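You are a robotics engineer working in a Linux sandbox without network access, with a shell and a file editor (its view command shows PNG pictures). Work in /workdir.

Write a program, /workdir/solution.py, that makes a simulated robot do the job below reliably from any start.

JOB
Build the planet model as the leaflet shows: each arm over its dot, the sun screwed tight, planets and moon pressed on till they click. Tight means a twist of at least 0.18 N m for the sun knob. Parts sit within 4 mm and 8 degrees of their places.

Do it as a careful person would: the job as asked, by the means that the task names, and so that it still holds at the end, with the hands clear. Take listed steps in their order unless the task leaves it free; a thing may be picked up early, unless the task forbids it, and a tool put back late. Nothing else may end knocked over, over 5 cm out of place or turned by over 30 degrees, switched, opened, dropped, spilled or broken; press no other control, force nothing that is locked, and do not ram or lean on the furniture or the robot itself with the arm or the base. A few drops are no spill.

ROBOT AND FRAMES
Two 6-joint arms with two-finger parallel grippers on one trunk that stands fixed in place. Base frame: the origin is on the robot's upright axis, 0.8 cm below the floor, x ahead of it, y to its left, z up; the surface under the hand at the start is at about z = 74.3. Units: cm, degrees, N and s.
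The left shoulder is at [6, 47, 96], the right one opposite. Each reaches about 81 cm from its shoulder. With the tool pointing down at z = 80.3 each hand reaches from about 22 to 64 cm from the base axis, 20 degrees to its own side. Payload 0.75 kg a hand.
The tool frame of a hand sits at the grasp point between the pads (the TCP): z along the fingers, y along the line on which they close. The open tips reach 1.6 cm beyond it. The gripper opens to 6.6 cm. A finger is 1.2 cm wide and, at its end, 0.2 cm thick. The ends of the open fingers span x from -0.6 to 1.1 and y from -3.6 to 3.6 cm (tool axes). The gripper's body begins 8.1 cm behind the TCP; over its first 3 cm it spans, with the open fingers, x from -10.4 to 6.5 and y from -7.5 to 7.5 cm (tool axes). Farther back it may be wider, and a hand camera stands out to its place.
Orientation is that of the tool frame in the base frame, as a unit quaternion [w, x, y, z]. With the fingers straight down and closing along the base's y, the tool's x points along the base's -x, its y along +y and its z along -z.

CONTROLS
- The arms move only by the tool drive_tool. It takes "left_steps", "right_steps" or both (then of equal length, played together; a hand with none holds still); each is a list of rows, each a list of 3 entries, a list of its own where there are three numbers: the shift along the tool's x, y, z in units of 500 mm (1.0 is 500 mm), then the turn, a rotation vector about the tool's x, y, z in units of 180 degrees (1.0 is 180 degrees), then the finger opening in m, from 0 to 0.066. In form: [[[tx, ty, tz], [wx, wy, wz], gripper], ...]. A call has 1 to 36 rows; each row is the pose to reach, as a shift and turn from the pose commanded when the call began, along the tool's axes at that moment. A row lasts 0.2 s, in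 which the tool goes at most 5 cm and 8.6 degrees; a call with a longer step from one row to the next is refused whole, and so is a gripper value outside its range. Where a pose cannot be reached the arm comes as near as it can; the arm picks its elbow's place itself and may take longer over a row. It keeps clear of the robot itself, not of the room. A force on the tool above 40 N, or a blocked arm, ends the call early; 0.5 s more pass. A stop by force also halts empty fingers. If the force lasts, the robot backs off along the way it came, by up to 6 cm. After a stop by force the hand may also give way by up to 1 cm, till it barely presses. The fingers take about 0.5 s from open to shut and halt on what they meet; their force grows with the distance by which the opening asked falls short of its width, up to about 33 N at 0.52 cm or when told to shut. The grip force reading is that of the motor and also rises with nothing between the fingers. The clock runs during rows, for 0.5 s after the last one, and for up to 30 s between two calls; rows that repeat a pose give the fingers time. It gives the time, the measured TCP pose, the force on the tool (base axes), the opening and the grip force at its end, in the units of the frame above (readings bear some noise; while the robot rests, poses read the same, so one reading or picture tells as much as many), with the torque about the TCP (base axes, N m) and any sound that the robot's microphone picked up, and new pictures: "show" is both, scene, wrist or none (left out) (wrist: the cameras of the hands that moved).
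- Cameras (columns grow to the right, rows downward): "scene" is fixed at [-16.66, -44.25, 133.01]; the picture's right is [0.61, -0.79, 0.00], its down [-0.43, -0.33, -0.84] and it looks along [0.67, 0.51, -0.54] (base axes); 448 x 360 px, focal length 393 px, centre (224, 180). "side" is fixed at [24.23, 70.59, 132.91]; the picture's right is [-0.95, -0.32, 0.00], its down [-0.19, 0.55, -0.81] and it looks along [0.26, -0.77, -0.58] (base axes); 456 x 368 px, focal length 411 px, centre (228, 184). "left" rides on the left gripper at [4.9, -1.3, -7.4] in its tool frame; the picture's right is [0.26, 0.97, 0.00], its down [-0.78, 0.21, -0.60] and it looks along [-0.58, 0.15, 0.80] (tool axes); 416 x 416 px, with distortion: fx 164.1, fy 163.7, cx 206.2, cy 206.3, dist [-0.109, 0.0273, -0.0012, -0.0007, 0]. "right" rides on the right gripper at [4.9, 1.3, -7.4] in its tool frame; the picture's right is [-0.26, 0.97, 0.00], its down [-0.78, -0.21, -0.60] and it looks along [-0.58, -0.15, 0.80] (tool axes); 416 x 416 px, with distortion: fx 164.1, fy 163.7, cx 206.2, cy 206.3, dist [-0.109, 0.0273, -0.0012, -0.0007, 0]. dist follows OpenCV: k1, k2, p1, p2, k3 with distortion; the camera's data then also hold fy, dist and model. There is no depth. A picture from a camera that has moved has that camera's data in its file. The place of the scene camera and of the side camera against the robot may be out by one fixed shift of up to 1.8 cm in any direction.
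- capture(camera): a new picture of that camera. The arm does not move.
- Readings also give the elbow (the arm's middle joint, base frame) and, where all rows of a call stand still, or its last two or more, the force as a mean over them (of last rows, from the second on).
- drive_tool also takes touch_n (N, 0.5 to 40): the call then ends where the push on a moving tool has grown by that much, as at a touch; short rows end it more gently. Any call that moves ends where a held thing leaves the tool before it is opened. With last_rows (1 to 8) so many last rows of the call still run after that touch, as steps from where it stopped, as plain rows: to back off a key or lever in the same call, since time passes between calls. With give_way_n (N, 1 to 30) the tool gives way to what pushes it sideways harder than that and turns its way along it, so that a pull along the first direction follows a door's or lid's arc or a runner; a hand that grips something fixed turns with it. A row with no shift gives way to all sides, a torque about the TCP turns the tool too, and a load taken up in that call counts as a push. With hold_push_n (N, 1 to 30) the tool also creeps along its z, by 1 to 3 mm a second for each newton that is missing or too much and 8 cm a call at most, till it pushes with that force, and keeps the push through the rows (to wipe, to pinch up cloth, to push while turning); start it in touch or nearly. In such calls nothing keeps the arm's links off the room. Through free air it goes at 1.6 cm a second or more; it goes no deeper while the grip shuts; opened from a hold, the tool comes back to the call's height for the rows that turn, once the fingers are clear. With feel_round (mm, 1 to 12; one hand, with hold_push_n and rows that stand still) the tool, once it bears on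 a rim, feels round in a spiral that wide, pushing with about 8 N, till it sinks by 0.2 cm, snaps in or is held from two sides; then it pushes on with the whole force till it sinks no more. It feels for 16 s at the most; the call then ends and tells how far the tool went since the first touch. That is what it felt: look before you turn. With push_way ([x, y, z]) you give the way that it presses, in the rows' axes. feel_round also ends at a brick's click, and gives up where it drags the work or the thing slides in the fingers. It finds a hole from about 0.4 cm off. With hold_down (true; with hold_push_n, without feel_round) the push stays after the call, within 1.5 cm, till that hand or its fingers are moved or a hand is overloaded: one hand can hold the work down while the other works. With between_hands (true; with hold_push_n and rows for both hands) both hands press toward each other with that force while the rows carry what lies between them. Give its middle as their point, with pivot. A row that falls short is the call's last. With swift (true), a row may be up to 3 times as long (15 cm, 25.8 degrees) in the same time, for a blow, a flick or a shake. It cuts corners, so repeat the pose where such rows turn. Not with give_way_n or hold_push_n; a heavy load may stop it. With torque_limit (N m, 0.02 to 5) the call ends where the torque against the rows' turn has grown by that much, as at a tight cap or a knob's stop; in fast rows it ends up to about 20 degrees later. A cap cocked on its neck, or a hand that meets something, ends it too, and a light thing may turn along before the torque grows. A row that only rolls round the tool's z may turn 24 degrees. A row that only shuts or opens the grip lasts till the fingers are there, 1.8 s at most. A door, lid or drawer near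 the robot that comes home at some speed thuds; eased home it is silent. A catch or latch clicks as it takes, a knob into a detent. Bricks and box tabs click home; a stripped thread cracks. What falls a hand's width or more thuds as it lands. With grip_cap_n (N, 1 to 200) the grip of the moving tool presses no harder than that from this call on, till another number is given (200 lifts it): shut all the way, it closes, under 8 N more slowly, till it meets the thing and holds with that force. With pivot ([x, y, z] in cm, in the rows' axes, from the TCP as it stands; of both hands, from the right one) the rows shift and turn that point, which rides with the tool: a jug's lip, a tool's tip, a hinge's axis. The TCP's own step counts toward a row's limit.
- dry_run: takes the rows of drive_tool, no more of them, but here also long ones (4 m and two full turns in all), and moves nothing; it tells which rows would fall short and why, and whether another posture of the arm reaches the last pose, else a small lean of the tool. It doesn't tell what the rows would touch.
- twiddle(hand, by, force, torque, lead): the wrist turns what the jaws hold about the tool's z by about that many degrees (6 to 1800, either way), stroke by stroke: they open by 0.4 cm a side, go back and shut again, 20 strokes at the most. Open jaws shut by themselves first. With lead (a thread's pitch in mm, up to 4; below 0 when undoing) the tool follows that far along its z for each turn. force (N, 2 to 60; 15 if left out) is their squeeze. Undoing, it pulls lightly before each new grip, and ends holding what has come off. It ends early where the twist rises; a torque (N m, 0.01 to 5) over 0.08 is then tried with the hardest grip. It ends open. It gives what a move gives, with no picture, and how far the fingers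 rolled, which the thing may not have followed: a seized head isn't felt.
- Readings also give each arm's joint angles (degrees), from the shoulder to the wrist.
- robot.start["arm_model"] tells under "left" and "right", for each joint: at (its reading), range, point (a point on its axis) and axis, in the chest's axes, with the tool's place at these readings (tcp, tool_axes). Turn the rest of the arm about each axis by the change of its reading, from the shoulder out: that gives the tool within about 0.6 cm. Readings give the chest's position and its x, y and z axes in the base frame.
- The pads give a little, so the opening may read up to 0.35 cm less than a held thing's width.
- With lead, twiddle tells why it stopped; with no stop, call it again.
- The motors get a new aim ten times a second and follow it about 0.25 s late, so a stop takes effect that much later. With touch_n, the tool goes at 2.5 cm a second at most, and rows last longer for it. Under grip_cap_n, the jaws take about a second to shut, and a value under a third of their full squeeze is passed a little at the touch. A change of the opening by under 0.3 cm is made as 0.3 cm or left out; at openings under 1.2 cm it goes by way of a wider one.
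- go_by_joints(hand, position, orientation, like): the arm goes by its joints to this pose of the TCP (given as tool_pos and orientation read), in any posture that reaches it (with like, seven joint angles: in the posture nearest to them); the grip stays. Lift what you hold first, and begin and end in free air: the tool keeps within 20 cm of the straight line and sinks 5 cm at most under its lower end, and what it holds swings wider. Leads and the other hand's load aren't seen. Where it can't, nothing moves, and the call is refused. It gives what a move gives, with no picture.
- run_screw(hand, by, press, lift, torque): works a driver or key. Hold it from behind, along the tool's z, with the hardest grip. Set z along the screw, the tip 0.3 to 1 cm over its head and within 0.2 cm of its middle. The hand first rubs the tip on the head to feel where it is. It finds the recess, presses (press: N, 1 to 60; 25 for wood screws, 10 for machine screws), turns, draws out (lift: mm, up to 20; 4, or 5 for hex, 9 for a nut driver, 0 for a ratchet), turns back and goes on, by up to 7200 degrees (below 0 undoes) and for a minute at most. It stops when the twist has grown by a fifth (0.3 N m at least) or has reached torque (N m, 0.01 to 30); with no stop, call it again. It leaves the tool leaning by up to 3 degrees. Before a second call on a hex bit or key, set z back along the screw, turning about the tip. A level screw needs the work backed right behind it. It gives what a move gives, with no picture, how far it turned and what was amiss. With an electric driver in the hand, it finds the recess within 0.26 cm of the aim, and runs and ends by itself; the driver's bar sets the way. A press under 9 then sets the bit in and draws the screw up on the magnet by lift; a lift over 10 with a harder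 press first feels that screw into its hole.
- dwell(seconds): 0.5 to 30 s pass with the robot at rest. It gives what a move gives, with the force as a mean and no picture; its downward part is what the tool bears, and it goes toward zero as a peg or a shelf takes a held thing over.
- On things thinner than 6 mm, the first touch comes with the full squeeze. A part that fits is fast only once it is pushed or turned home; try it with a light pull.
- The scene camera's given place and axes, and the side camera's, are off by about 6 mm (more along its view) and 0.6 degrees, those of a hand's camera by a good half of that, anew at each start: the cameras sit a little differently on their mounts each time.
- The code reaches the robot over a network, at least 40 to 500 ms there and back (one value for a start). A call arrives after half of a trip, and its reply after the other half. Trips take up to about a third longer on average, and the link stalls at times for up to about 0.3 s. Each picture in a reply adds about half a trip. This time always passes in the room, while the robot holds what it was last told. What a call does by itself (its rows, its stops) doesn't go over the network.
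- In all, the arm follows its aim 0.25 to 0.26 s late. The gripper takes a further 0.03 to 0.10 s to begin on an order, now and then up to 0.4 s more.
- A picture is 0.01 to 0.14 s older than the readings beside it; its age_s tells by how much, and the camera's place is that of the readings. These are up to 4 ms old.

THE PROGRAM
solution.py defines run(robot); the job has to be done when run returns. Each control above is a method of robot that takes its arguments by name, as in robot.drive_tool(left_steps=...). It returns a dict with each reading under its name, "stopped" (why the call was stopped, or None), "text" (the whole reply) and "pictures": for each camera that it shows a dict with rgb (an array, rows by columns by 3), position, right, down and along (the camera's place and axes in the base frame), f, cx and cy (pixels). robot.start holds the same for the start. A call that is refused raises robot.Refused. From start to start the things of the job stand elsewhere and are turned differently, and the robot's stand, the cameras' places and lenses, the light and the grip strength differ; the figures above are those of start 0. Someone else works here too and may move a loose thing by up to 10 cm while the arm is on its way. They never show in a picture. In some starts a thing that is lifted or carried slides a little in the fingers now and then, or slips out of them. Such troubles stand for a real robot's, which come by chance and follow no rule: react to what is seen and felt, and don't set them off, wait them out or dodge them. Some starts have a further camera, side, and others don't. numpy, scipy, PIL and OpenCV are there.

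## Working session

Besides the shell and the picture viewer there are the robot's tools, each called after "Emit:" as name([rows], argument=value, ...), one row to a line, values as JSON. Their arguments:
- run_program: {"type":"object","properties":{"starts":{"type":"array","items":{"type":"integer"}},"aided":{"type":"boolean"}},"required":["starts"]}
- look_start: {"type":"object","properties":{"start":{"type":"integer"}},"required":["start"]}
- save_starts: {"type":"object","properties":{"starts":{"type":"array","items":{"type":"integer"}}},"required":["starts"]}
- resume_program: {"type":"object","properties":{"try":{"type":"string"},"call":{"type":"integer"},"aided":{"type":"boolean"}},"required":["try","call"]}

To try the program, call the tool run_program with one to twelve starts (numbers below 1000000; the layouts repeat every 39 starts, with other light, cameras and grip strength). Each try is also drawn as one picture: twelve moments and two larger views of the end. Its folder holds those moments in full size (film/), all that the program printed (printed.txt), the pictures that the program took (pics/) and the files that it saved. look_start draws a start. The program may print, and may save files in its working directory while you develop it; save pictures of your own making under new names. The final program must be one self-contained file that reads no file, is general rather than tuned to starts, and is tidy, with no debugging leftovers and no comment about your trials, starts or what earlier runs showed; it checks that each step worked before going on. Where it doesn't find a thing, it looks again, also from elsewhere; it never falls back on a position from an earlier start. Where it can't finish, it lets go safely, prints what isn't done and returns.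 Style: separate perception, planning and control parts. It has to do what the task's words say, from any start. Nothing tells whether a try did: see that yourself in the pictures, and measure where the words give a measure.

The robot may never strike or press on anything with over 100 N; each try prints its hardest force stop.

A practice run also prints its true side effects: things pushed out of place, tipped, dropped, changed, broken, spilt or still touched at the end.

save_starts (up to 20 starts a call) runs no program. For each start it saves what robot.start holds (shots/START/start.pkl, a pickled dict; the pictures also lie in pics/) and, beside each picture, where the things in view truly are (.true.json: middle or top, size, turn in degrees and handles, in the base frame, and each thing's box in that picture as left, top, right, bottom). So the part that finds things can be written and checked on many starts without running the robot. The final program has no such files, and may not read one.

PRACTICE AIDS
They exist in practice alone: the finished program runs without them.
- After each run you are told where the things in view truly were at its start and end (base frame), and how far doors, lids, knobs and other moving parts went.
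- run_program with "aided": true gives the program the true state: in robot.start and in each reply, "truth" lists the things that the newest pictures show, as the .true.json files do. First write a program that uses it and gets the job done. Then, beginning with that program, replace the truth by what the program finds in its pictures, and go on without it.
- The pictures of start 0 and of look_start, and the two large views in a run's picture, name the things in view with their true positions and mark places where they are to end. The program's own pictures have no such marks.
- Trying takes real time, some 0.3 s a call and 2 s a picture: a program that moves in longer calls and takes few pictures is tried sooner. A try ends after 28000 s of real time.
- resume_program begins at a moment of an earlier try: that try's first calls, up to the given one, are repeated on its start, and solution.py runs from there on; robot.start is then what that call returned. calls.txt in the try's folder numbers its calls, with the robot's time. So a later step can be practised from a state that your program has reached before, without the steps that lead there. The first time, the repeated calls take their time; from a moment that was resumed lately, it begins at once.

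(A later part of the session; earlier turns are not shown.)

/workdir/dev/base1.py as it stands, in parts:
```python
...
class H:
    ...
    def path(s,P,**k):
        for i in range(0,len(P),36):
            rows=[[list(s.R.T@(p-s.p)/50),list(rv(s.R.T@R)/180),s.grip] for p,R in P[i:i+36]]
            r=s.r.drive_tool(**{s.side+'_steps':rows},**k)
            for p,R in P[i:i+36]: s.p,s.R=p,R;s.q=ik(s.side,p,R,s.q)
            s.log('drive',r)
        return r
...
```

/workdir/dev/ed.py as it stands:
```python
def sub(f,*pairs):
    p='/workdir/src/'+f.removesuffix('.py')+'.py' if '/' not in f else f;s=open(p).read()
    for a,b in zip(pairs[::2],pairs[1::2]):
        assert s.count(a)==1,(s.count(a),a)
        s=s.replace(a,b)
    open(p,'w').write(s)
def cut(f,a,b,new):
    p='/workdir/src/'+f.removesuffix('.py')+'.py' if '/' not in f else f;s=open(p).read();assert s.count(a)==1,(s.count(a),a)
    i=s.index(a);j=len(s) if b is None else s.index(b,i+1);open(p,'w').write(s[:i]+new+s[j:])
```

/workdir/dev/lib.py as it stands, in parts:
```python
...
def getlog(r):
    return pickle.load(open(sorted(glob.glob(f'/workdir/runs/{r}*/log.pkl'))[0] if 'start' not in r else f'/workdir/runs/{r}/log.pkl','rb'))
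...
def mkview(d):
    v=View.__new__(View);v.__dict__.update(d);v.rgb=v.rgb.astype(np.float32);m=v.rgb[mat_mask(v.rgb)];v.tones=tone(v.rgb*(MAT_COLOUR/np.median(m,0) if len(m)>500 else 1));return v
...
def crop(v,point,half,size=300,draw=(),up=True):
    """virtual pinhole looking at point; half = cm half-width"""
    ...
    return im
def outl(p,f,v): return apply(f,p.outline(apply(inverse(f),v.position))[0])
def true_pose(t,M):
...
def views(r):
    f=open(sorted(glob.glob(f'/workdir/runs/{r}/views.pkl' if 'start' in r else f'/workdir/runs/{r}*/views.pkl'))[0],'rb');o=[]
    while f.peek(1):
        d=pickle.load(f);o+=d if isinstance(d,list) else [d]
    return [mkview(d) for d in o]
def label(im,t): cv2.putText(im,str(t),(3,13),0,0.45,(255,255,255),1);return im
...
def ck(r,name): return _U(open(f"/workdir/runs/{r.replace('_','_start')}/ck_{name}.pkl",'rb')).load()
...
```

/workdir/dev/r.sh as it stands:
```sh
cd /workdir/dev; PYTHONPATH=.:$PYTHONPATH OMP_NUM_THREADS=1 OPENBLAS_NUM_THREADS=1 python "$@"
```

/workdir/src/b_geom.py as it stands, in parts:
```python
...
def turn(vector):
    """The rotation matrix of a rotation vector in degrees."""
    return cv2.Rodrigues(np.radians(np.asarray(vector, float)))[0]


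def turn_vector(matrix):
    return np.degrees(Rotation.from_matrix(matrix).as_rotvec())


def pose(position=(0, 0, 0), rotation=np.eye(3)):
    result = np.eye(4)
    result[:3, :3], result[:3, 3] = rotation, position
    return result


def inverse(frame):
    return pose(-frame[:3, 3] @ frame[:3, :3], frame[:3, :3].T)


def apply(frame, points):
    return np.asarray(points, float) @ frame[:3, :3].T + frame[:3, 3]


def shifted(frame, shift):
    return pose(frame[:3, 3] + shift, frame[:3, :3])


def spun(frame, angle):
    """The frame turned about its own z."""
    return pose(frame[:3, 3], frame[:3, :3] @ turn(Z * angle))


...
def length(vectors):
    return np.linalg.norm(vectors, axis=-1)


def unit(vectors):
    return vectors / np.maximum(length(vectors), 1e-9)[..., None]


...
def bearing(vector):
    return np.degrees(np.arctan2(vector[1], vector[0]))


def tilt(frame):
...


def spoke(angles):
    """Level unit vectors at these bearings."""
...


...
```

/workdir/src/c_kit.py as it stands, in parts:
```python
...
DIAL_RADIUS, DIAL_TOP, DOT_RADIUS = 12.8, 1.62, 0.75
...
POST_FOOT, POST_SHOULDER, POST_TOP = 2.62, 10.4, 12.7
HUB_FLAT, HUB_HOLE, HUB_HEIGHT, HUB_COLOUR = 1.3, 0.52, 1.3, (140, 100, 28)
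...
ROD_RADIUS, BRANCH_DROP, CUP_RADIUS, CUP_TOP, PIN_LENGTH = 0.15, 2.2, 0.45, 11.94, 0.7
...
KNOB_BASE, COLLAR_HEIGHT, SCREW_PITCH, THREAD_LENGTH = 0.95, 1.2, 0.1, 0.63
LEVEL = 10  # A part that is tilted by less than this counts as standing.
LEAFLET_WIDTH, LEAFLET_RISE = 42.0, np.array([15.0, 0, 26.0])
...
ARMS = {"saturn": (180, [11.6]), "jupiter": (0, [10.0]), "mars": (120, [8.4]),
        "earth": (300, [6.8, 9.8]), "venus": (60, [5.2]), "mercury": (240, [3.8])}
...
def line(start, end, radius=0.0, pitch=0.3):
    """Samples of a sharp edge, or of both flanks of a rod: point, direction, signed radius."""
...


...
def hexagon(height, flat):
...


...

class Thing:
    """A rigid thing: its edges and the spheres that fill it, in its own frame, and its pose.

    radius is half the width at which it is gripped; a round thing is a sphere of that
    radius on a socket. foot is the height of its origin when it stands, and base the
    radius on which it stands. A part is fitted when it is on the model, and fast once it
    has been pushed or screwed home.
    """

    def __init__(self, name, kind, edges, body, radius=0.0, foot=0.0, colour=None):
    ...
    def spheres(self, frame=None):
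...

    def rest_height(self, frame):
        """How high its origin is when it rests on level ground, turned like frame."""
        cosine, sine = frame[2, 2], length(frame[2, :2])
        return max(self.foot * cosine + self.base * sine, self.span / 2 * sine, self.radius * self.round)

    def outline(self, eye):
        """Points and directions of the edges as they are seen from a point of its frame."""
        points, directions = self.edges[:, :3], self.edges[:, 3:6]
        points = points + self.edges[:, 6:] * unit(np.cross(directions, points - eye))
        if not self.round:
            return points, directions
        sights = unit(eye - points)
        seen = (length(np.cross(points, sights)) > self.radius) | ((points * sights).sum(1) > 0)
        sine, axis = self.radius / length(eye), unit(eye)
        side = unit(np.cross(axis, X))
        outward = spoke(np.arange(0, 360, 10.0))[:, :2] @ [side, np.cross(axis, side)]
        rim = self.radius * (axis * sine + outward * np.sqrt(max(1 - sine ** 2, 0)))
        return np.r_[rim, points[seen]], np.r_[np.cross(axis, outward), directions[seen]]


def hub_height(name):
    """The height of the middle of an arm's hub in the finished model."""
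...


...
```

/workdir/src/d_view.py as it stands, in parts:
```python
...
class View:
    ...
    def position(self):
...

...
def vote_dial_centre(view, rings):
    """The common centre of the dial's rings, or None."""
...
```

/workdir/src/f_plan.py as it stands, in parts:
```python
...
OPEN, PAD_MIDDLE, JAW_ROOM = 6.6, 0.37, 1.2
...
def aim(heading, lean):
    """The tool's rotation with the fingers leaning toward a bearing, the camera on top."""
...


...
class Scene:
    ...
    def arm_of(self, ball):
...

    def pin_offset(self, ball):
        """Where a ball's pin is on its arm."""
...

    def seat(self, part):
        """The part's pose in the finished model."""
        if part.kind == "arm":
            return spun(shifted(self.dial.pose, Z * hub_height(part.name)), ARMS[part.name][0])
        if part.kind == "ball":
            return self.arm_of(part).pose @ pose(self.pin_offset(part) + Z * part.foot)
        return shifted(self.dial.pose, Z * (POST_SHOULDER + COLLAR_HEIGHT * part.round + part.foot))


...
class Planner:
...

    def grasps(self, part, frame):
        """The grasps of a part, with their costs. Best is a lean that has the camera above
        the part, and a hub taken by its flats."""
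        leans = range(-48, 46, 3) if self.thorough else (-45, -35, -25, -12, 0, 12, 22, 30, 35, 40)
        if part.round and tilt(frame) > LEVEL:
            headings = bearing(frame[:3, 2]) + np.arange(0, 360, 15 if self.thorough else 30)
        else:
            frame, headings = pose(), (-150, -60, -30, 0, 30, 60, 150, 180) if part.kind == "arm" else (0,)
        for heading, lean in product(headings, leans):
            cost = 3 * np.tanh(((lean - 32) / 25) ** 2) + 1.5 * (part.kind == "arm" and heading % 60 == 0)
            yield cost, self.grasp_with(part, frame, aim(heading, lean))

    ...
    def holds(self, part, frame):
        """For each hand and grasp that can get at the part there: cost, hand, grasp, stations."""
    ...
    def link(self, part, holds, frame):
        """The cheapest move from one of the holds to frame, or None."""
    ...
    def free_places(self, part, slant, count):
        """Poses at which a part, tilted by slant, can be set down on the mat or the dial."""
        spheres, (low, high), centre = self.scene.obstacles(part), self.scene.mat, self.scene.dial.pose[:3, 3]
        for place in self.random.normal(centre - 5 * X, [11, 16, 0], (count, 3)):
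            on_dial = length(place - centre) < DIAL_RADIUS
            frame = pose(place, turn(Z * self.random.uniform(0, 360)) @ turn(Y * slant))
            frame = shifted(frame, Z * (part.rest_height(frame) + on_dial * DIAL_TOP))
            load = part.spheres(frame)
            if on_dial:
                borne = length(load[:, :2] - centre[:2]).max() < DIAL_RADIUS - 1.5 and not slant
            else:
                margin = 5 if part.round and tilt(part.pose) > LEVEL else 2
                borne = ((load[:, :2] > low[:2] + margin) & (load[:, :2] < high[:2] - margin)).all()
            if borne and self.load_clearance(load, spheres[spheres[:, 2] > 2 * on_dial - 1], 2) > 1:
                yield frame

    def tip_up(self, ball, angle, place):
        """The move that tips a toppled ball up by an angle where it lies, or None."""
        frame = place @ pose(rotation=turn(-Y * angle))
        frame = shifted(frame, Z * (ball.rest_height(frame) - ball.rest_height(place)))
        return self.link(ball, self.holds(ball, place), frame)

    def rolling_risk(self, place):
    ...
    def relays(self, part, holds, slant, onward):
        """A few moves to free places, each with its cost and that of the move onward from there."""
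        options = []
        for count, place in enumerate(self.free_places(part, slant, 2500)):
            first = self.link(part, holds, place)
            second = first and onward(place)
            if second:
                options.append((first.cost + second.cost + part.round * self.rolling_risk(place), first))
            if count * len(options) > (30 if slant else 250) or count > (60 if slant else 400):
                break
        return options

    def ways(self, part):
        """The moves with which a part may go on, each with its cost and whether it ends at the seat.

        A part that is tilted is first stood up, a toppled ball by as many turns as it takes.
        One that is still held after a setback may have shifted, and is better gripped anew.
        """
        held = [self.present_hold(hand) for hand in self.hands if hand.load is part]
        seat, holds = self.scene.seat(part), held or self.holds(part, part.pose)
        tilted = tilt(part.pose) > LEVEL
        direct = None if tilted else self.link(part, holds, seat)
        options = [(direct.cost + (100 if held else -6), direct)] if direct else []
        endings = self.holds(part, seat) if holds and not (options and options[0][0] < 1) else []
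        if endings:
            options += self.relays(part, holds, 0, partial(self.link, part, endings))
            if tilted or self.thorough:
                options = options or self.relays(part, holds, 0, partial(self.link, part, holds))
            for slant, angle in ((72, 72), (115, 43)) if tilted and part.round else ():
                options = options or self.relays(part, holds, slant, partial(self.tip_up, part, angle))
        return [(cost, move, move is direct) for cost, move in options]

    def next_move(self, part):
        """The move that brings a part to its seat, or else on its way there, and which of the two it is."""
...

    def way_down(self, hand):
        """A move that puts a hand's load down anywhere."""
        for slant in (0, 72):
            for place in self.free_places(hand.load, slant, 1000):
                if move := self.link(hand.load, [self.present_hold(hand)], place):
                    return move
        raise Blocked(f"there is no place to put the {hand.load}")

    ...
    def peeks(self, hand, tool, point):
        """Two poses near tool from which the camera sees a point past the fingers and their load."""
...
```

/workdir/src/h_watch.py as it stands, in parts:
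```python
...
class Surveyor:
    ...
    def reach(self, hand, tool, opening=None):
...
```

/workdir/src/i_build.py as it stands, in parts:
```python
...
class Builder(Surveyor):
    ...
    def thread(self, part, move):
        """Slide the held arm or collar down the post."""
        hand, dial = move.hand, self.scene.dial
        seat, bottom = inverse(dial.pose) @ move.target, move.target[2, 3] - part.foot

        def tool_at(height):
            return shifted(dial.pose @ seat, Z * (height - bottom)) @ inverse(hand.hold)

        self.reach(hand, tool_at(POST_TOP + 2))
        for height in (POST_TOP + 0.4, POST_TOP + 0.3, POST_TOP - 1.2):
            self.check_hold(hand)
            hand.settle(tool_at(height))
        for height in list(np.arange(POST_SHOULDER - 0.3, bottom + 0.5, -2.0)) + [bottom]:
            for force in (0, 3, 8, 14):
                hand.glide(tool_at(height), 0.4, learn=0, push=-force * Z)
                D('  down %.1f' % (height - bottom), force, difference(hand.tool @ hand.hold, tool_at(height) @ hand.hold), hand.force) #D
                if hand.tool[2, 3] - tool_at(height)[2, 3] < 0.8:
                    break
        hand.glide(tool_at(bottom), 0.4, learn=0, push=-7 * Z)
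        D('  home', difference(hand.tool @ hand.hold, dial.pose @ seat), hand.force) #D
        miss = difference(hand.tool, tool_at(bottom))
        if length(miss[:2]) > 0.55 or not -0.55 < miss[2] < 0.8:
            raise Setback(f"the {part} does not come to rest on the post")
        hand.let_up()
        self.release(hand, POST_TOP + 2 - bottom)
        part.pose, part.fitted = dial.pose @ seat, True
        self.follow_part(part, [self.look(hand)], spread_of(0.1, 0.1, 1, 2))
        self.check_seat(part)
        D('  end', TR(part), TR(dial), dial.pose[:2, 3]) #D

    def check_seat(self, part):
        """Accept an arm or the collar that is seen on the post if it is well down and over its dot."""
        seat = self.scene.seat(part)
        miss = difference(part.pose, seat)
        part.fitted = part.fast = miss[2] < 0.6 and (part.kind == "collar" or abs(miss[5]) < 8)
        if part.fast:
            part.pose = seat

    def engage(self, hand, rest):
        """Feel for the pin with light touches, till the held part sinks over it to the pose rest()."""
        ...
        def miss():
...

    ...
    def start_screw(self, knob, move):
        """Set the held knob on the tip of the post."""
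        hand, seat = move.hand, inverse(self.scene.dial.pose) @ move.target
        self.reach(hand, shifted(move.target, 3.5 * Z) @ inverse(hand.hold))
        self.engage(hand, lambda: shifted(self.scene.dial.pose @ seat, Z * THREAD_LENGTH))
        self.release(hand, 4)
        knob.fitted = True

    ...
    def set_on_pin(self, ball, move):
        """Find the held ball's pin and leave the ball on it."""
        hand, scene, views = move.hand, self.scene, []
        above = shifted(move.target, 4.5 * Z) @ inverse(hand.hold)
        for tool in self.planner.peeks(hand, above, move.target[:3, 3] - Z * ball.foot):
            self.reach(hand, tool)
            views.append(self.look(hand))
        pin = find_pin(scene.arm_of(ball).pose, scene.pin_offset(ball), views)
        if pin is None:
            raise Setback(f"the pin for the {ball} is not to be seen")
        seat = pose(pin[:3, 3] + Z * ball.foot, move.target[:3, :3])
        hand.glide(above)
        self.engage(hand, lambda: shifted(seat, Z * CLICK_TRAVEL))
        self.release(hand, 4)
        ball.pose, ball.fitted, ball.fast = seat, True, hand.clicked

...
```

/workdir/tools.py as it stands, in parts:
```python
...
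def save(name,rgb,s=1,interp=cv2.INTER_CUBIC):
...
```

```bash
cd /workdir && sed -n '/checkpoint spacercollar call/,/checkpoint sunknob /p' runs/041_start37/printed.txt | cut -c1-170 | tail -12; cat > /tmp/a.py <<'E'
from lib import *
L=getlog('041_start37')
for i in range(314,325):
    n,k,r=L[i];print(i,n,len(k.get('left_steps',[])),k.get('left_steps',[[0,0,0]])[-1][2],r.get('left_tool_pos'),r.get('left_width'),r.get('left_wrist_force'),r.get('heard'),r.get('clock'))
V=views('041_start37')
ims=[]
for i in (86,87,88):
    v=V[i];c=v.poses['star dial'][:3,3]+Z*(11 if i==88 else 13.5);ims.append(label(crop(v,c,4,400),i))
save('a',np.hstack(ims))
E
sh dev/r.sh /tmp/a.py
```

```text
  hold 84 True [ 0.03  0.03 -0.01  0.   -0.03  0.01] 2.28 ([31.5, 15.6, 81.6], -121.0, 0, [81.0, 82.2])
  hold 85 True [ 0.01  0.01 -0.   -0.01  0.01 -0.44] 2.28 ([49.0, 5.0, 90.3], 149.0, 0, [89.7, 90.9])
  hold 86 True [-0.   -0.01 -0.   -0.01 -0.01 -0.43] 2.28 ([48.9, 4.9, 88.8], 149.0, 0, [88.2, 89.4])
  hold 87 True [-0.01 -0.01 -0.   -0.03 -0.02 -0.2 ] 2.28 ([48.9, 5.0, 88.5], 149.0, 0, [87.9, 89.1])
  down 0.0 0 [ 0.09 -0.17  0.77 -0.46 -0.52  0.37] [-0.9  0.   9. ]
  home [ 0.05  0.25 -0.34  0.53  0.3   0.55] [-0.1 -2.2 12.9]
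  let up 0 [-0.01 -0.    0.02]
  opened [-0.03  0.05 -0.02]
  !! thud None
  fit 88 True [-0.3   1.02  0.02 -0.03 -0.25  1.88]
  end ([-22.3, 42.4, 3.2], -157.0, 107, [1.4, 5.0]) ([50.3, 4.0, 81.3], -85.0, 0, [75.0, 87.6]) [0.21 1.98]
checkpoint sunknob call 324dev/r.sh: line 1:  6365 Killed                     PYTHONPATH=.:$PYTHONPATH OMP_NUM_THREADS=1 OPENBLAS_NUM_THREADS=1 python "$@"
```

View /workdir/tmp/a.png

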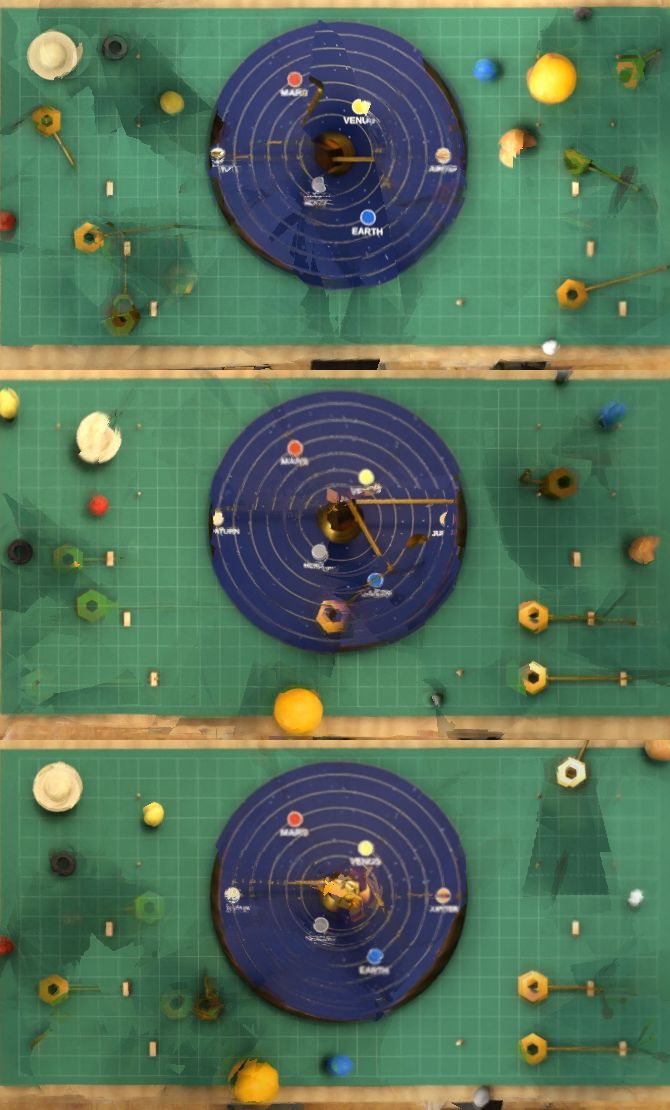

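```bash
cd /workdir && python - <<'E'
import sys; sys.path.insert(0,'dev')
from ed import *
sub('/workdir/dev/lib.py',"    return [mkview(d) for d in o]","""    class Lazy(list):
        def __getitem__(s,i): return mkview(o[i])
    r=Lazy(range(len(o)));r.raw=o;return r""")
E
sh dev/r.sh /tmp/a.py
```

```text
314 capture 0 0 None None None None None
315 drive_tool 1 0.0 [48.23, 5.62, 89.5] 2.28 [-3.4, 3.4, 2.1] None 503.0
316 capture 0 0 None None None None None
317 drive_tool 2 0.0 [48.37, 5.64, 88.02] 2.28 [1.2, 0.1, 3.6] None 504.4
318 drive_tool 1 0.0 [48.26, 5.53, 88.1] 2.28 [7.8, -9.2, -2.9] None 505.3
319 drive_tool 3 0.0 [48.36, 5.43, 87.74] 2.28 [-0.9, 0.0, 9.0] None 506.6
320 drive_tool 2 0.0 [48.3, 5.83, 86.66] 2.13 [-0.1, -2.2, 12.9] None 507.7
321 drive_tool 2 0.0 [48.29, 5.82, 86.68] 2.13 [-2.2, 2.4, 4.5] None 508.8
322 drive_tool 2 0.036 [48.26, 5.86, 86.66] 3.66 [-1.8, 1.6, -1.4] None 510.5
323 drive_tool 5 0.036 [48.24, 5.84, 91.08] 3.63 [0.3, 0.5, -6.0] thud 512.2
324 capture 0 0 None None None None None
```

View /workdir/tmp/a.png

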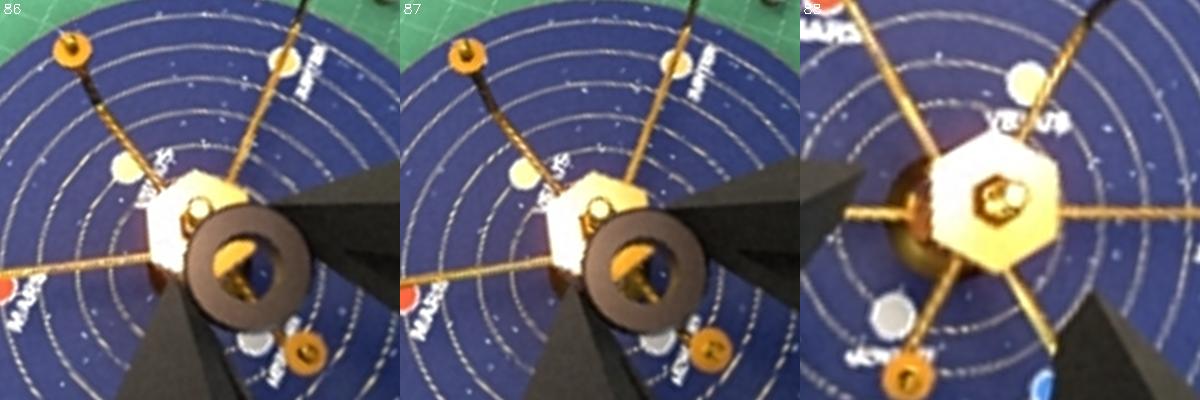

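```bash
cd /workdir && cat > /tmp/a.py <<'E'
from lib import *
V=views('041_start37')
for i in range(74,90): d=V.raw[i];print(i,d['side'],d['by'],d['located'],d['poses']['star dial'][:2,3],d['pose'][:3,3])
save('a',np.hstack([label(V.raw[i]['rgb'].copy(),i) for i in (78,79,80)]))
E
sh dev/r.sh /tmp/a.py; cat src/d_view.py | sed -n '/^def locate/,/^class Calibration/p'; grep -n "^def \|^class " src/d_view.py src/e_find.py
```

```text
74 left check_hold True [0.21 1.99] [ 0.78  3.14 24.16]
75 left check_hold True [0.21 1.99] [ 0.77  3.14 24.16]
76 left thread True [0.21 1.99] [ 0.82  3.31 25.71]
77 left views_of True [0.21 1.99] [-14.67  15.44  11.76]
78 left views_of True [0.21 1.99] [-25.95  14.13   8.43]
79 left views_of True [0.21 1.99] [-15.1    7.16   8.47]
80 left views_of True [-1.05  3.01] [-14.58  23.2    8.38]
81 left pick True [0.21 1.99] [-18.8   15.76  16.95]
82 left pick True [0.21 1.99] [-18.78  15.75  14.18]
83 left pick True [0.21 2.  ] [-18.67  15.72  12.04]
84 left check_hold True [0.21 1.99] [-18.76  15.57  16.89]
85 left check_hold True [0.21 1.98] [-0.52  4.29 25.58]
86 left check_hold True [0.21 1.99] [-0.72  4.17 24.07]
87 left check_hold True [0.21 1.99] [-0.65  4.25 23.81]
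88 left thread True [0.21 1.98] [-0.61  4.42 25.4 ]
89 right views_of True [0.21 1.98] [-17.44  -9.93  13.53]
def locate(view, spread, centre):
    """Set view.pose from the printed lines; centre is where the dial was last seen.

    Gives a Fix, whose centre is None if the dial is not in view, or None on failure.
    """
    grid = printed_lines(view, mat_mask(view.rgb), 7, 0.006)
    rings = printed_lines(view, dial_mask(view.rgb), 3, 0.03)
    guess, unsure = view.pose, np.trace(spread[:2, :2]) > 0.3 ** 2
    for afresh in (True,) if unsure or centre is None else (False, True):
        view.pose, start = guess, centre
        if afresh and grid.shape[1] > 400:
            acquire_grid(view, grid)
        voted = vote_dial_centre(view, rings)
        if voted is not None and unsure and centre is not None:
            cells = np.round((centre - voted) / GRID_PITCH) * GRID_PITCH
            view.pose, start = shifted(view.pose, np.r_[cells, 0]), voted + cells
        elif voted is not None and (centre is None or length(voted - centre) > 0.4):
            start = voted
        elif centre is None or np.trace(spread[:2, :2]) > 0.8 ** 2:
            break
        found, information, (on_grid, on_rings) = refine_on_lines(view, 4 * spread, grid, rings, start)
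        dial_seen = on_rings > max(250, 0.3 * rings.shape[1])
        if on_grid > max(200 if afresh else 70, 0.15 * grid.shape[1]) or (dial_seen and grid.shape[1] < 600):
            return Fix(information, found if dial_seen else None)
    view.pose = guess
    return None


class Calibration:
src/d_view.py:14:def finger_section(z):
src/d_view.py:18:def finger_corners(z, width, side):
src/d_view.py:24:def tone(rgb):
src/d_view.py:30:class View:
src/d_view.py:94:def fit_mount(view, width):
src/d_view.py:122:def mat_mask(rgb):
src/d_view.py:127:def dial_mask(rgb):
src/d_view.py:132:def printed_lines(view, ground, margin, strength):
src/d_view.py:157:def convergence(ways, direction):
src/d_view.py:165:def acquire_grid(view, lines):
src/d_view.py:190:def vote_dial_centre(view, rings):
src/d_view.py:201:def line_errors(view, lines, centre=None):
src/d_view.py:220:def refine_on_lines(view, spread, grid, rings, centre):
src/d_view.py:245:def locate(view, spread, centre):
src/d_view.py:273:class Calibration:
src/e_find.py:7:def spread_of(shift, height, tilt, yaw):
src/e_find.py:12:def profiles(view, points, directions, offsets):
src/e_find.py:26:def edge_profiles(thing, frame, view, offsets):
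src/e_find.py:33:def fit_edges(thing, frame, views, spread, windows=(3, 3, 2, 2, 1.5, 1.2, 1.2, 1.2)):
src/e_find.py:56:def edge_support(thing, frame, views):
src/e_find.py:63:def best_views(views, point, count=7):
src/e_find.py:70:def resemblance(tones, colour):
src/e_find.py:76:class Mosaic:
src/e_find.py:112:def likeness(part, frame, views):
src/e_find.py:121:def merit(part, frame, views):
src/e_find.py:129:def track(part, frame, views, spread):
src/e_find.py:142:def track_load(part, frame, view):
src/e_find.py:148:def find_pin(hub, offset, views):
src/e_find.py:159:def axis_evidence(ball, centre, axes, view):
src/e_find.py:189:def find_axis(ball, frame, views):
src/e_find.py:204:def fit_any_way(part, frame, views):
src/e_find.py:214:def look_alikes(part, mosaic, grounds):
src/e_find.py:225:def arms_on(hub, arms, views):
src/e_find.py:241:def grounded(part, frame):
src/e_find.py:249:def find_parts(scene, mosaic, grounds, ruled_out=()):
src/e_find.py:275:def find_leaflet(leaflet, mosaic):
src/e_find.py:289:def find_dial_yaw(centre, views, last=None):
src/e_find.py:304:def find_mat(mosaic):
src/e_find.py:311:def find_clutter(scene, mosaic):
src/e_find.py:322:def weeded(clutter, view):
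```

```bash
cd /workdir && python - <<'E'
import sys; sys.path.insert(0,'dev')
from ed import *
sub('d_view','''        voted = vote_dial_centre(view, rings)
''','''        voted = vote_dial_centre(view, rings)
        if voted is not None and length(voted - view.position[:2]) > 2 * view.position[2]:
            voted = None  # From so low, one ring is easily taken for the next.
''')
sub('i_build','''        hand, dial = move.hand, self.scene.dial
        seat, bottom = inverse(dial.pose) @ move.target, move.target[2, 3] - part.foot

        def tool_at(height):
            return shifted(dial.pose @ seat, Z * (height - bottom)) @ inverse(hand.hold)
''','''        hand, bottom = move.hand, move.target[2, 3] - part.foot
        dial = self.scene.dial #D

        def tool_at(height):
            return shifted(self.scene.seat(part, move.target), Z * (height - bottom)) @ inverse(hand.hold)
''',"hand.hold, dial.pose @ seat), hand.force) #D","hand.hold, self.scene.seat(part, move.target)), hand.force) #D",
"part.pose, part.fitted = dial.pose @ seat, True","part.pose, part.fitted = self.scene.seat(part, move.target), True",
'''        part.fitted = part.fast = miss[2] < 0.6 and (part.kind == "collar" or abs(miss[5]) < 8)
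''','''        aligned = part.kind == "collar" or abs(miss[5]) < 8
        part.fitted = part.fast = aligned and length(miss[:2]) < 0.4 and miss[2] < 0.6
''',
'''        hand, seat = move.hand, inverse(self.scene.dial.pose) @ move.target
        self.reach(hand, shifted(move.target, 3.5 * Z) @ inverse(hand.hold))
        self.engage(hand, lambda: shifted(self.scene.dial.pose @ seat, Z * THREAD_LENGTH))
''','''        hand, seat = move.hand, partial(self.scene.seat, knob, move.target)
        self.reach(hand, shifted(seat(), 3.5 * Z) @ inverse(hand.hold))
        self.engage(hand, lambda: shifted(seat(), Z * THREAD_LENGTH))
''',
'''        above = shifted(move.target, 4.5 * Z) @ inverse(hand.hold)
        for tool in self.planner.peeks(hand, above, move.target[:3, 3] - Z * ball.foot):
''','''        seat = scene.seat(ball, move.target)
        above = shifted(seat, 4.5 * Z) @ inverse(hand.hold)
        for tool in self.planner.peeks(hand, above, seat[:3, 3] - Z * ball.foot):
''','seat = pose(pin[:3, 3] + Z * ball.foot, move.target[:3, :3])','seat[:3, 3] = pin[:3, 3] + Z * ball.foot')
cut('f_plan','    def seat(self','\n\nMove = ','''    def seat(self, part, like=np.eye(4)):
        """The part's pose in the finished model; one that is round about its z is turned like a given pose."""
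        if part.kind == "arm":
            return spun(shifted(self.dial.pose, Z * hub_height(part.name)), ARMS[part.name][0])
        if part.kind == "ball":
            bottom = apply(self.arm_of(part).pose, self.pin_offset(part))
        else:
            bottom = apply(self.dial.pose, Z * (POST_SHOULDER + COLLAR_HEIGHT * part.round))
        return pose(bottom + Z * part.foot, like[:3, :3])
''')
E
ls -d runs/03[0-9]_* runs/04* | wc -l; for f in runs/03[0-9]_*/printed.txt runs/04*/printed.txt; do awk -v f=$f '/^[a-z]+ (arm|ball|knob|collar) (left|right)/{p=$1" "$2} /Setback.*(left the tool|not in the fingers)/{s=1;printf "%s %s: ",substr(f,6,11),p} s&&/  (found|inspect)/{print substr($0,1,170);s=0} END{if(s)print ""}' $f; done; cat runs/0[34]*/printed.txt | grep -c "planet model is built\|Not done"
```

```text
45
036_start13 saturn arm:   found saturn arm [-13.96  15.23   0.72] [-14.24  15.8    4.78] tilt 3 ([43.0, 14.4, 78.4], -5.0, 3, [73.0, 83.7]) [33, 34, 35, 36]
036_start13 mercury arm:   found mercury arm [  4.15 -27.89   0.65] [  6.88 -29.25   4.61] tilt 0 ([51.5, -31.2, 75.3], -60.0, 0, [73.6, 77.1]) [102, 103, 104, 105]
039_start59 mercury arm:   found mercury arm [-10.98  12.88   0.66] [-10.37  12.82  11.37] tilt 0 ([40.7, 13.6, 75.1], 9.0, 0, [73.4, 76.9]) [84, 85, 86, 87]
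039_start59 mercury arm:   found mercury arm [-11.35  12.98   0.66] [-10.79  12.87   6.56] tilt 0 ([40.3, 13.7, 75.1], 8.0, 0, [73.4, 76.9]) [95, 96, 97, 98]
039_start73 mercury arm:   found mercury arm [  2.18 -21.64   0.66] [  1.9  -21.41   6.39] tilt 0 ([52.3, -20.7, 75.8], 83.0, 0, [74.1, 77.5]) [72, 73, 74, 75]
041_start34 venus arm:   found venus arm [ 0.37 21.88  1.2 ] [-1.44 17.03 13.76] tilt 29 ([50.6, 18.7, 75.1], -97.0, 152, [71.3, 78.8]) [77, 78, 79, 80]
041_start50 venus arm:   found venus arm [-2.75 35.19  0.66] [-2.99 35.34  7.35] tilt 0 ([49.1, 31.4, 76.8], -96.0, 0, [74.5, 79.2]) [58, 59, 60, 61]
041_start52 mars arm:   found mars arm [-13.17  19.13   0.91] [-12.83  19.68   6.77] tilt 12 ([39.6, 24.4, 77.0], 75.0, 0, [73.3, 80.7]) [56, 57, 58, 59]
33
```

```bash
cd /workdir && sed -n '1,141p;186,274p' src/e_find.py
```

```text
# ======================================================================================
# Perception: where the things are
# ======================================================================================

def spread_of(shift, height, tilt, yaw):
    """The covariance of a pose from its standard deviations."""
    return np.diag(np.square([shift, shift, height, tilt, tilt, yaw]))


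def profiles(view, points, directions, offsets):
    """For points of edges: which of them the view shows, their normals in the picture, and
    how steeply the colour changes across the edge at these offsets (pixels)."""
    pixels = view.project(points)
    along = unit(view.project(points + 0.05 * directions) - pixels)
    normals = along[..., ::-1] * [1, -1]
    seen = view.shows(pixels - 2 * normals) & view.shows(pixels + 2 * normals)
    spots = pixels[seen, None] + offsets[:, None] * normals[seen, None]
    across, lengthwise = (length(view.sample(spots + 0.8 * way[seen, None], view.tones)
                                 - view.sample(spots - 0.8 * way[seen, None], view.tones))
                          for way in (normals, along))
    return seen, normals[seen], np.maximum(across - lengthwise, 0)


def edge_profiles(thing, frame, view, offsets):
    """The visible edge points of a thing, with their normals and profiles."""
    points, directions = thing.outline(apply(inverse(frame), view.position))
    seen, normals, steepness = profiles(view, apply(frame, points), directions @ frame[:3, :3].T, offsets)
    return apply(frame, points[seen]), normals, steepness


def fit_edges(thing, frame, views, spread, windows=(3, 3, 2, 2, 1.5, 1.2, 1.2, 1.2)):
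    """The pose near frame, known to the covariance spread, that lays the thing's edges on
    those in the pictures; windows are the widths (pixels) of the successive searches."""
    guess, prior = frame, np.linalg.inv(spread)
    for window in windows:
        information, pull = prior.copy(), prior @ difference(guess, frame)
        offsets = np.arange(-2.5 * window, 2.5 * window + 0.01, 0.5)
        for view in views:
            points, normals, steepness = edge_profiles(thing, frame, view, offsets)
            votes = np.square(steepness) * np.exp(-0.5 * (offsets / window) ** 2) + 1e-6
            misses = 1.3 * (votes @ offsets) / votes.sum(1)
            slopes = np.stack([((view.project(points + 0.01 * way) - view.project(points)) * normals).sum(1)
                               for way in np.eye(3)], 1) / 0.01
            slopes = np.c_[slopes, np.radians(np.cross(points - frame[:3, 3], slopes))]
            weights = np.tanh(votes.max(1) / 0.03) * robust_weights(misses, 1.5 * window)
            # Blur and shading make a small sphere look larger or smaller, so its size is not used.
            weighted = (slopes - (thing.kind == "ball") * weights @ slopes / (weights.sum() + 1)).T * weights
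            information += weighted @ slopes
            pull += weighted @ misses
        frame = nudged(frame, np.linalg.solve(information, pull))
    return frame


def edge_support(thing, frame, views):
    """For each visible edge point, from 0 to 1, how clearly an edge shows just there."""
    offsets = np.array([-0.5, 0.5, -4, 4])
    steepness = np.concatenate([edge_profiles(thing, frame, view, offsets)[2] for view in views])
    return np.tanh(np.maximum(steepness[:, :2].max(1) - steepness[:, 2:].min(1), 0) ** 2 / 0.02)


def best_views(views, point, count=7):
    """The nearest of the views that show a point from well above."""
    showing = [view for view in views
               if view.shows(view.project(point[None]))[0] and unit(view.position - point)[2] > 0.35]
    return sorted(showing, key=lambda view: length(view.position - point))[:count]


def resemblance(tones, colour):
    """From 0 to 1, how much tones are like a colour; strong colours vary more with the light."""
    tolerance = [0.7, 0.36, 0.36] + np.abs(tone(colour)) * [0, 0.25, 0.25]
    return np.exp(-np.square((tones - tone(colour)) / tolerance).sum(-1))


class Mosaic:
    """What most of the views agree on in level planes over a patch of the table."""

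    STEP = 0.2

    def __init__(self, views, low, high):
        self.views, self.layers = views, {}
        self.points = np.stack(np.meshgrid(*(np.arange(a, b, self.STEP) for a, b in zip(low, high)), [0],
                                           indexing="ij"), -1)[:, :, 0]

    def layer(self, height):
        height = round(height / 0.4) * 0.4
        if height not in self.layers:
            stack = []
            for view in self.views:
                pixels = view.project(self.points + Z * height)
                seen = view.shows(pixels) & (unit(view.position - self.points)[..., 2] > 0.5)
                stack.append(np.where(seen[..., None], view.sample(pixels, view.tones), np.float32(9)))
            stack = np.sort(stack, 0)
            middle = np.maximum((stack < 9).sum(0, keepdims=True) - 1, 0) // 2
            self.layers[height] = cv2.GaussianBlur(np.take_along_axis(stack, middle, 0)[0], (0, 0), 0.7)
        return self.layers[height]

    def discs(self, colour, radius, height, count):
        """The likeliest middles of discs of a colour that stand out from their surroundings."""
        layer = self.layer(height)
        alike, score = resemblance(layer, colour), []
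        for way in spoke(np.arange(0, 360, 30.0))[:, :2] / self.STEP:
            inner, outer = (tuple(np.round(way * reach).astype(int)) for reach in (0.7 * radius, radius + 0.5))
            contrast = length(np.roll(layer, inner, (0, 1)) - np.roll(layer, outer, (0, 1)))
            score.append(np.roll(alike, inner, (0, 1)) * np.tanh(contrast / 0.25))
        score = np.mean(np.sqrt(score), 0) ** 2
        peaks = (score == ndimage.maximum_filter(score, 9)) & (score > 0.15)
        return list(self.points[peaks][np.argsort(-score[peaks])[:count]] + Z * height)


def likeness(part, frame, views):
    """From 0 to 1, how well the part's colour shows where it would be."""
    face = part.radius * 0.72 * spoke(np.arange(0, 360, 30.0))
    face = apply(frame, face * 0.7 if part.round else face + Z * part.foot)
    tones = np.array([view.sample(view.project(face), view.tones) for view in views])
    shades = [part.colour] + SHADES.get(part.colour, [])
    return max(resemblance(np.median(tones, (0, 1)), shade) for shade in shades)


def merit(part, frame, views):
    """From 0 to 1, how well the pictures bear out the part at this pose."""
    if not views:
        return 0.0
    support = edge_support(part, frame, views)
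    return support.sum() / (len(support) + 2 * len(views)) * likeness(part, frame, views) ** 0.5


def track(part, frame, views, spread):
    """The part's pose near frame, or None if the pictures do not show it there."""
    best, most = None, 0.3 if part.fitted else 0.42
    for shift in np.r_[[[0, 0, 0]], 0.6 * spoke(np.arange(0, 360, 60.0))]:
        fitted = fit_edges(part, shifted(frame, shift), views, spread, (5, 4, 3, 3, 2, 2, 1.5, 1.2, 1.2, 1.2))
        worth = merit(part, fitted, views)
        if worth > most:
            best, most = fitted, worth + 0.03
        if most > 0.75:
            break
    return best


    return total + 2 * evidence(ball.span / 2 * outward, around, ball.span > 2 * ball.radius, False)


def find_axis(ball, frame, views):
    """The pose of a ball with its z turned away from its socket; upright unless it plainly is not."""
    centres = [fit_edges(ball, frame, [view], spread_of(0.3, 0.3, 0.01, 0.01))[:3, 3] for view in views]
    axis = Z
    for cap, count in ((180, 900), (12, 150)):
        heights = np.linspace(1, np.cos(np.radians(cap)), count)[:, None]
        axes = spoke(np.arange(count) * 137.5) * np.sqrt(1 - heights ** 2) + Z * heights
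        axes = np.r_[[Z], axes @ swing(Z, axis).T]
        evidence = sum(axis_evidence(ball, centre, axes, view) for centre, view in zip(centres, views))
        axis = axes[evidence.argmax()]
    toppled = evidence.max() - max(evidence[0], 0) > (1.5 if axis[2] < 0.8 else 6) and axis[2] < 0.95
    D('  axis', axis, 'tilt %.0f ev %.1f/%.1f%s' % (np.degrees(np.arccos(axis[2])), evidence.max(), evidence[0], '!' * int(toppled))) #D
    return pose(frame[:3, 3], swing(Z, axis if toppled else Z))


def fit_any_way(part, frame, views):
    """The best pose near frame of a part that may be tilted."""
    spread = spread_of(0.4, 0.4, 15 if len(part.edges) else 0.01, 15)
    guesses = [spun(frame, yaw) for yaw in ((0, 20, 40) if part.kind == "hub" else (0,))]
    if len(part.edges) and part.kind != "hub":
        guesses += [nudged(frame, np.r_[0, 0, 0, tip]) for tip in 28 * spoke(np.arange(0, 360, 60.0))]
    return max((fit_edges(part, guess, views, spread) for guess in guesses),
               key=lambda fitted: merit(part, fitted, views) - tilt(fitted) / 250)


def look_alikes(part, mosaic, grounds):
    """Fitted poses of what may be this ball, collar or hub, on grounds of these heights."""
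    rise, radius = 0 if part.round else part.foot, max(part.radius, length(part.body[:, :2]).max() + 0.3)
    for ground in grounds:
        height = ground + rise + (min(part.foot, part.radius) if ground else part.foot)
        for point in mosaic.discs(part.colour, radius, height, 9 if part.kind == "hub" else 5):
            views = best_views(mosaic.views, point)
            if len(views) > 1:
                yield fit_any_way(part, pose(point - Z * rise), views)


def arms_on(hub, arms, views):
    """The likeliest poses of these arms with their hub at this one, and the evidence for each."""
    def evidence(arm, frame):
        return (edge_support(arm, frame, views) - 0.4).sum() / (50 * len(views))

    views, spread = best_views(views, hub[:3, 3] + 6 * Z, 9) or views, spread_of(0.1, 0.1, 5, 3)
    stub = make_hub(line([1.6, 0, 0], [3.8, 0, 0], ROD_RADIUS))
    starts = sorted((fit_edges(stub, spun(hub, yaw), views, spread, (2, 2, 1.2)) for yaw in range(0, 360, 60)),
                    key=partial(evidence, stub))[-3:]
    for arm, start in product(arms, starts):
        level = pose(start[:3, 3], turn(Z * bearing(start[:3, 0])))
        rolled = max((start @ pose(rotation=turn(X * roll)) for roll in range(-36, 37, 4)), key=partial(evidence, arm))
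        frame = max((fit_edges(arm, guess, views, spread) for guess in (level, rolled)), key=partial(evidence, arm))
        yield arm, frame, evidence(arm, frame)


def grounded(part, frame):
    """A part's pose as it was seen, made to rest on the table, the mat or the dial if it nearly does."""
    if part.kind != "arm" and tilt(frame) < LEVEL:
        frame = pose(frame[:3, 3])
    gap = min(part.rest_height(frame) + GROUNDS - frame[2, 3], key=abs)
    return shifted(frame, Z * gap) if abs(gap) < 0.45 else frame


def find_parts(scene, mosaic, grounds, ruled_out=()):
    """The poses of those of the scene's missing parts that the mosaic shows outside the spheres ruled out."""
    def free(frame):
        return min(*scene.headroom(frame[None, :3, 3]), *(length(taken[:, :3] - frame[:3, 3]) - taken[:, 3])) > 0.25

    parts, taken = [part for part in scene.parts if part.pose is None], np.array([*scene.obstacles(), *ruled_out])
    offers, arms = [], [part for part in parts if part.kind == "arm"]
    for part in [part for part in parts if part.kind != "arm"] + [make_hub()] * bool(arms):
        tried = []
        for frame in look_alikes(part, mosaic, grounds):
            worth = merit(part, frame, best_views(mosaic.views, frame[:3, 3]))
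            if worth < 0.4 or not free(frame):
                continue
            if part.kind != "hub":
                offers.append((part, frame, worth * (1 + part.body[:, 3].sum())))
            elif all(length(frame[:3, 3] - point) > 1 for point in tried):
                offers += [(arm, fitted, 10 + evidence)
                           for arm, fitted, evidence in arms_on(frame, arms, mosaic.views) if evidence > 0.25]
                tried.append(frame[:3, 3])
    found = {}
    for part, frame, _ in sorted(offers, key=lambda offer: -offer[2]):
        if part not in found and free(frame):
            found[part], taken = grounded(part, frame), np.r_[taken, part.spheres(frame)]
    return found
```

```bash
cd /workdir && python - <<'E'
import sys; sys.path.insert(0,'dev')
from ed import *
sub('c_kit','LEVEL = 10  # A part that is tilted by less than this counts as standing.','LEVEL, TOPPLED = 10, 50  # A part that is tilted by less than the one stands; by more than the other, it lies.',
'''        cosine, sine = frame[2, 2], length(frame[2, :2])
        return max(''','''        cosine, sine = frame[2, 2], length(frame[2, :2])
        if self.kind == "arm":
            return (HUB_EDGES[:, :3] @ frame[2, :3]).max()
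        return max(''',
'''    def outline(self, eye):
        """Points and directions of the edges as they are seen from a point of its frame."""
        points, directions = self.edges[:, :3], self.edges[:, 3:6]
        points = points + self.edges[:, 6:] * unit(np.cross(directions, points - eye))
''','''    def outline(self, eye, toppled=False):
        """Points and directions of the edges as they are seen from a point of its frame.
        Of a hub that stands, only the top face is used."""
        edges = self.edges
        if toppled and self.kind in ("arm", "hub"):
            lifted = HUB_EDGES[:, :3] + 0.05 * unit(eye - HUB_EDGES[:, :3])
            edges = np.r_[edges[beyond_hub(edges[:, :3]) > 0.1], HUB_EDGES[beyond_hub(lifted) > 0.005]]
        points, directions = edges[:, :3], edges[:, 3:6]
        points = points + edges[:, 6:] * unit(np.cross(directions, points - eye))
''',
'''class Thing:
''','''HUB_EDGES = np.array([sample for z in (-0.5, 0.5) for flat in (HUB_FLAT, HUB_HOLE)
                      for sample in hexagon(z * HUB_HEIGHT, flat)]
                     + [sample for corner in spoke(np.arange(30, 360, 60.0)) * HUB_FLAT / np.cos(np.pi / 6)
                        for sample in line(corner - Z * HUB_HEIGHT / 2, corner + Z * HUB_HEIGHT / 2)])


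def beyond_hub(points):
    """How far points of an arm's frame lie outside the faces of its hub."""
    across = (points @ spoke(np.arange(0, 360, 60.0)).T).max(1)
    return np.maximum(across - HUB_FLAT, np.abs(points[:, 2]) - HUB_HEIGHT / 2)


class Thing:
''')
sub('e_find','thing.outline(apply(inverse(frame), view.position))','thing.outline(apply(inverse(frame), view.position), tilt(frame) > TOPPLED)',
'face + Z * part.foot)','face + Z * part.foot * frame[2, 2])')
sub('f_plan','''        leans = range(-48, 46, 3) if self.thorough else (-45, -35, -25, -12, 0, 12, 22, 30, 35, 40)
''','''        leans = range(-48, 46, 3) if self.thorough else (-45, -35, -25, -12, 0, 12, 22, 30, 35, 40)
        if tilt(frame) > TOPPLED and not part.round:
            yield from self.rim_grasps(part, frame)
            return
''','''    def grasps(self, part, frame):''','''    def rim_grasps(self, part, frame):
        """The grasps from all round a toppled hub or collar; they stop short of a rod."""
        for heading, lean in product(range(0, 360, 30), range(-180, 180, 4 if self.thorough else 8)):
            rotation, short = frame[:3, :3] @ aim(heading, lean), part.kind == "arm" and heading % 180 == 90
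            if rotation[2, 2] < -0.5:
                for back in (1.15,) if short else (0, 0.5):
                    yield back + 1.5 * (heading % 60 == 0), pose(rotation=aim(heading, lean)) @ pose(
                        [-PAD_MIDDLE, 0, -part.depth - back])

    def grasps(self, part, frame):''',
'''        """Poses at which a part, tilted by slant, can be set down on the mat or the dial."""''',
'''        """Poses at which a part, tilted by the rotation slant, can be set down on the mat or the dial."""''',
'''            frame = pose(place, turn(Z * self.random.uniform(0, 360)) @ turn(Y * slant))
            frame = shifted(frame, Z * (part.rest_height(frame) + on_dial * DIAL_TOP))
            load = part.spheres(frame)
''','''            level = pose(place, turn(Z * self.random.uniform(0, 360)))
            frame = level @ pose(rotation=turn(slant))
            frame = shifted(frame, Z * (part.rest_height(frame) + on_dial * DIAL_TOP))
            load = np.r_[part.spheres(frame), part.spheres(level)]
''','and not slant\n','and not slant.any()\n',
'''    def tip_up(self, ball, angle, place):
        """The move that tips a toppled ball up by an angle where it lies, or None."""
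        frame = place @ pose(rotation=turn(-Y * angle))
        frame = shifted(frame, Z * (ball.rest_height(frame) - ball.rest_height(place)))
        return self.link(ball, self.holds(ball, place), frame)
''','''    def tip_up(self, part, slant, place):
        """The move that takes so much slant off a toppled part where it lies, or None."""
        frame = place @ pose(rotation=turn(-slant))
        frame = shifted(frame, Z * (part.rest_height(frame) - part.rest_height(place)))
        return self.link(part, self.holds(part, place), frame)
''','(30 if slant else 250) or count > (60 if slant else 400)','(30 if slant.any() else 250) or count > (60 if slant.any() else 400)',
'self.relays(part, holds, 0, partial(self.link, part, endings))','self.relays(part, holds, 0 * Z, partial(self.link, part, endings))',
'self.relays(part, holds, 0, partial(self.link, part, holds))','self.relays(part, holds, 0 * Z, partial(self.link, part, holds))',
'''            for slant, angle in ((72, 72), (115, 43)) if tilted and part.round else ():
                options = options or self.relays(part, holds, slant, partial(self.tip_up, part, angle))
''','''            for slant, step in (BALL_SLANTS if part.round else HUB_SLANTS) if tilted else ():
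                options = options or self.relays(part, holds, slant, partial(self.tip_up, part, step))
''','a toppled ball by as many','a toppled one by as many',
'for slant in (0, 72):','for slant, _ in [(0 * Z, None)] + (BALL_SLANTS if hand.load.round else HUB_SLANTS):',
'EXITS = ','''# The slants at which a toppled part may be left on its way up, each with the next step from there.
BALL_SLANTS = [(72 * Y, 72 * Y), (115 * Y, 43 * Y)]
HUB_SLANTS = [(30 * X, 30 * X), (-30 * X, -30 * X), (-45 * Y, -45 * Y), (90 * X, 60 * X), (-90 * X, -60 * X)]
EXITS = ''')
sub('/workdir/dev/lib.py',"p.outline(apply(inverse(f),v.position))","p.outline(apply(inverse(f),v.position),tilt(f)>50)")
E
cat > /tmp/a.py <<'E'
from lib import *
rng=np.random.default_rng(0)
def rest(p,R,xy):
    f=pose([*xy,0],R);return shifted(f,Z*p.rest_height(f))
for r,name in (('041_34','saturn'),('041_34','venus'),('041_33','mercury'),('041_37','earth')):
  for kind in ('side','side30','down'):
   for k in range(2):
    S=ck(r,name+'arm');p=[p for p in S.scene.parts if str(p)==name+' arm'][0];pl=S.planner;reach=ARMS[name][1][-1];cup=CUP_TOP-hub_height(name)
    R={'side':turn(Y*np.degrees(1.2/reach))@turn(X*90*(-1)**k),'side30':turn(-Y*30)@turn(X*90*(-1)**k),'down':turn(-Y*np.degrees(np.arctan2(cup,reach+1.3)))@turn(X*180)}[kind]
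    p.pose=next(pl.free_places(p,turn_vector(R),5000));txt=f'{r} {name} {kind} {p.pose[:3,3]}';t=time.time()
    for n in range(5):
        try: m,fin=pl.next_move(p)
        except Blocked: txt+=' BLOCKED %d'%len(pl.holds(p,p.pose));break
        txt+=' %s yb%.0f ->%.0f'%(m.hand.side[0],bearing(m.grasp[:,1]),tilt(m.target))+'T'*pl.thorough
        p.pose=m.target
        if tilt(p.pose)<50: break
    print(txt,'%.0fs'%(time.time()-t),flush=True)
E
timeout 570 sh dev/r.sh /tmp/a.py
```

```text
041_34 saturn side [-15.89  22.48   1.49] l yb180 ->0 1s
041_34 saturn side [-15.89  22.48   1.49] l yb180 ->0 1s
041_34 saturn side30 [-15.89  22.48   1.3 ] BLOCKED 15 5s
041_34 saturn side30 [ 9.74 10.84  1.3 ] BLOCKED 0 0s
041_34 saturn down [-15.57  -7.8    1.26] BLOCKED 225 14s
041_34 saturn down [-15.57  -7.8    1.26] BLOCKED 225 14s
041_34 venus side [-6.11 18.08  1.46] l yb30 ->0 1s
041_34 venus side [-16.96 -16.2    1.46] r yb-30 ->0 1s
041_34 venus side30 [-6.11 18.08  1.3 ] l yb0 ->0 1s
041_34 venus side30 [-16.96 -16.2    1.3 ] r yb180 ->90 l yb0 ->0 5s
041_34 venus down [-13.6   14.77   1.19] l yb180 ->90 l yb180 ->0 11s
041_34 venus down [-13.6   14.77   1.19] l yb180 ->90 l yb180 ->0 11s
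041_33 mercury side [-10.68 -21.25   1.43] r yb180 ->0 1s
041_33 mercury side [-10.68 -21.25   1.43] r yb-30 ->30 5s
041_33 mercury side30 [-10.68 -21.25   1.3 ] r yb180 ->30 3s
041_33 mercury side30 [-10.68 -21.25   1.3 ] r yb-0 ->30 3s
041_33 mercury down [-10.68 -21.25   1.11] BLOCKED 173 34s
041_33 mercury down [-10.68 -21.25   1.11] BLOCKED 173 35s
041_37 earth side [-13.55  -5.8    1.49] r yb30 ->0 1s
041_37 earth side [-11.36  -8.73   1.49] r yb180 ->0 1s
041_37 earth side30 [ -9.78 -15.05   1.3 ] r yb0 ->0 1s
041_37 earth side30 [-11.36  -8.73   1.3 ] r yb-0 ->90 r yb150 ->0 4s
041_37 earth down [-11.84  13.72   1.11] BLOCKED 171 14s
041_37 earth down [-11.84  13.72   1.11] BLOCKED 171 15s
```

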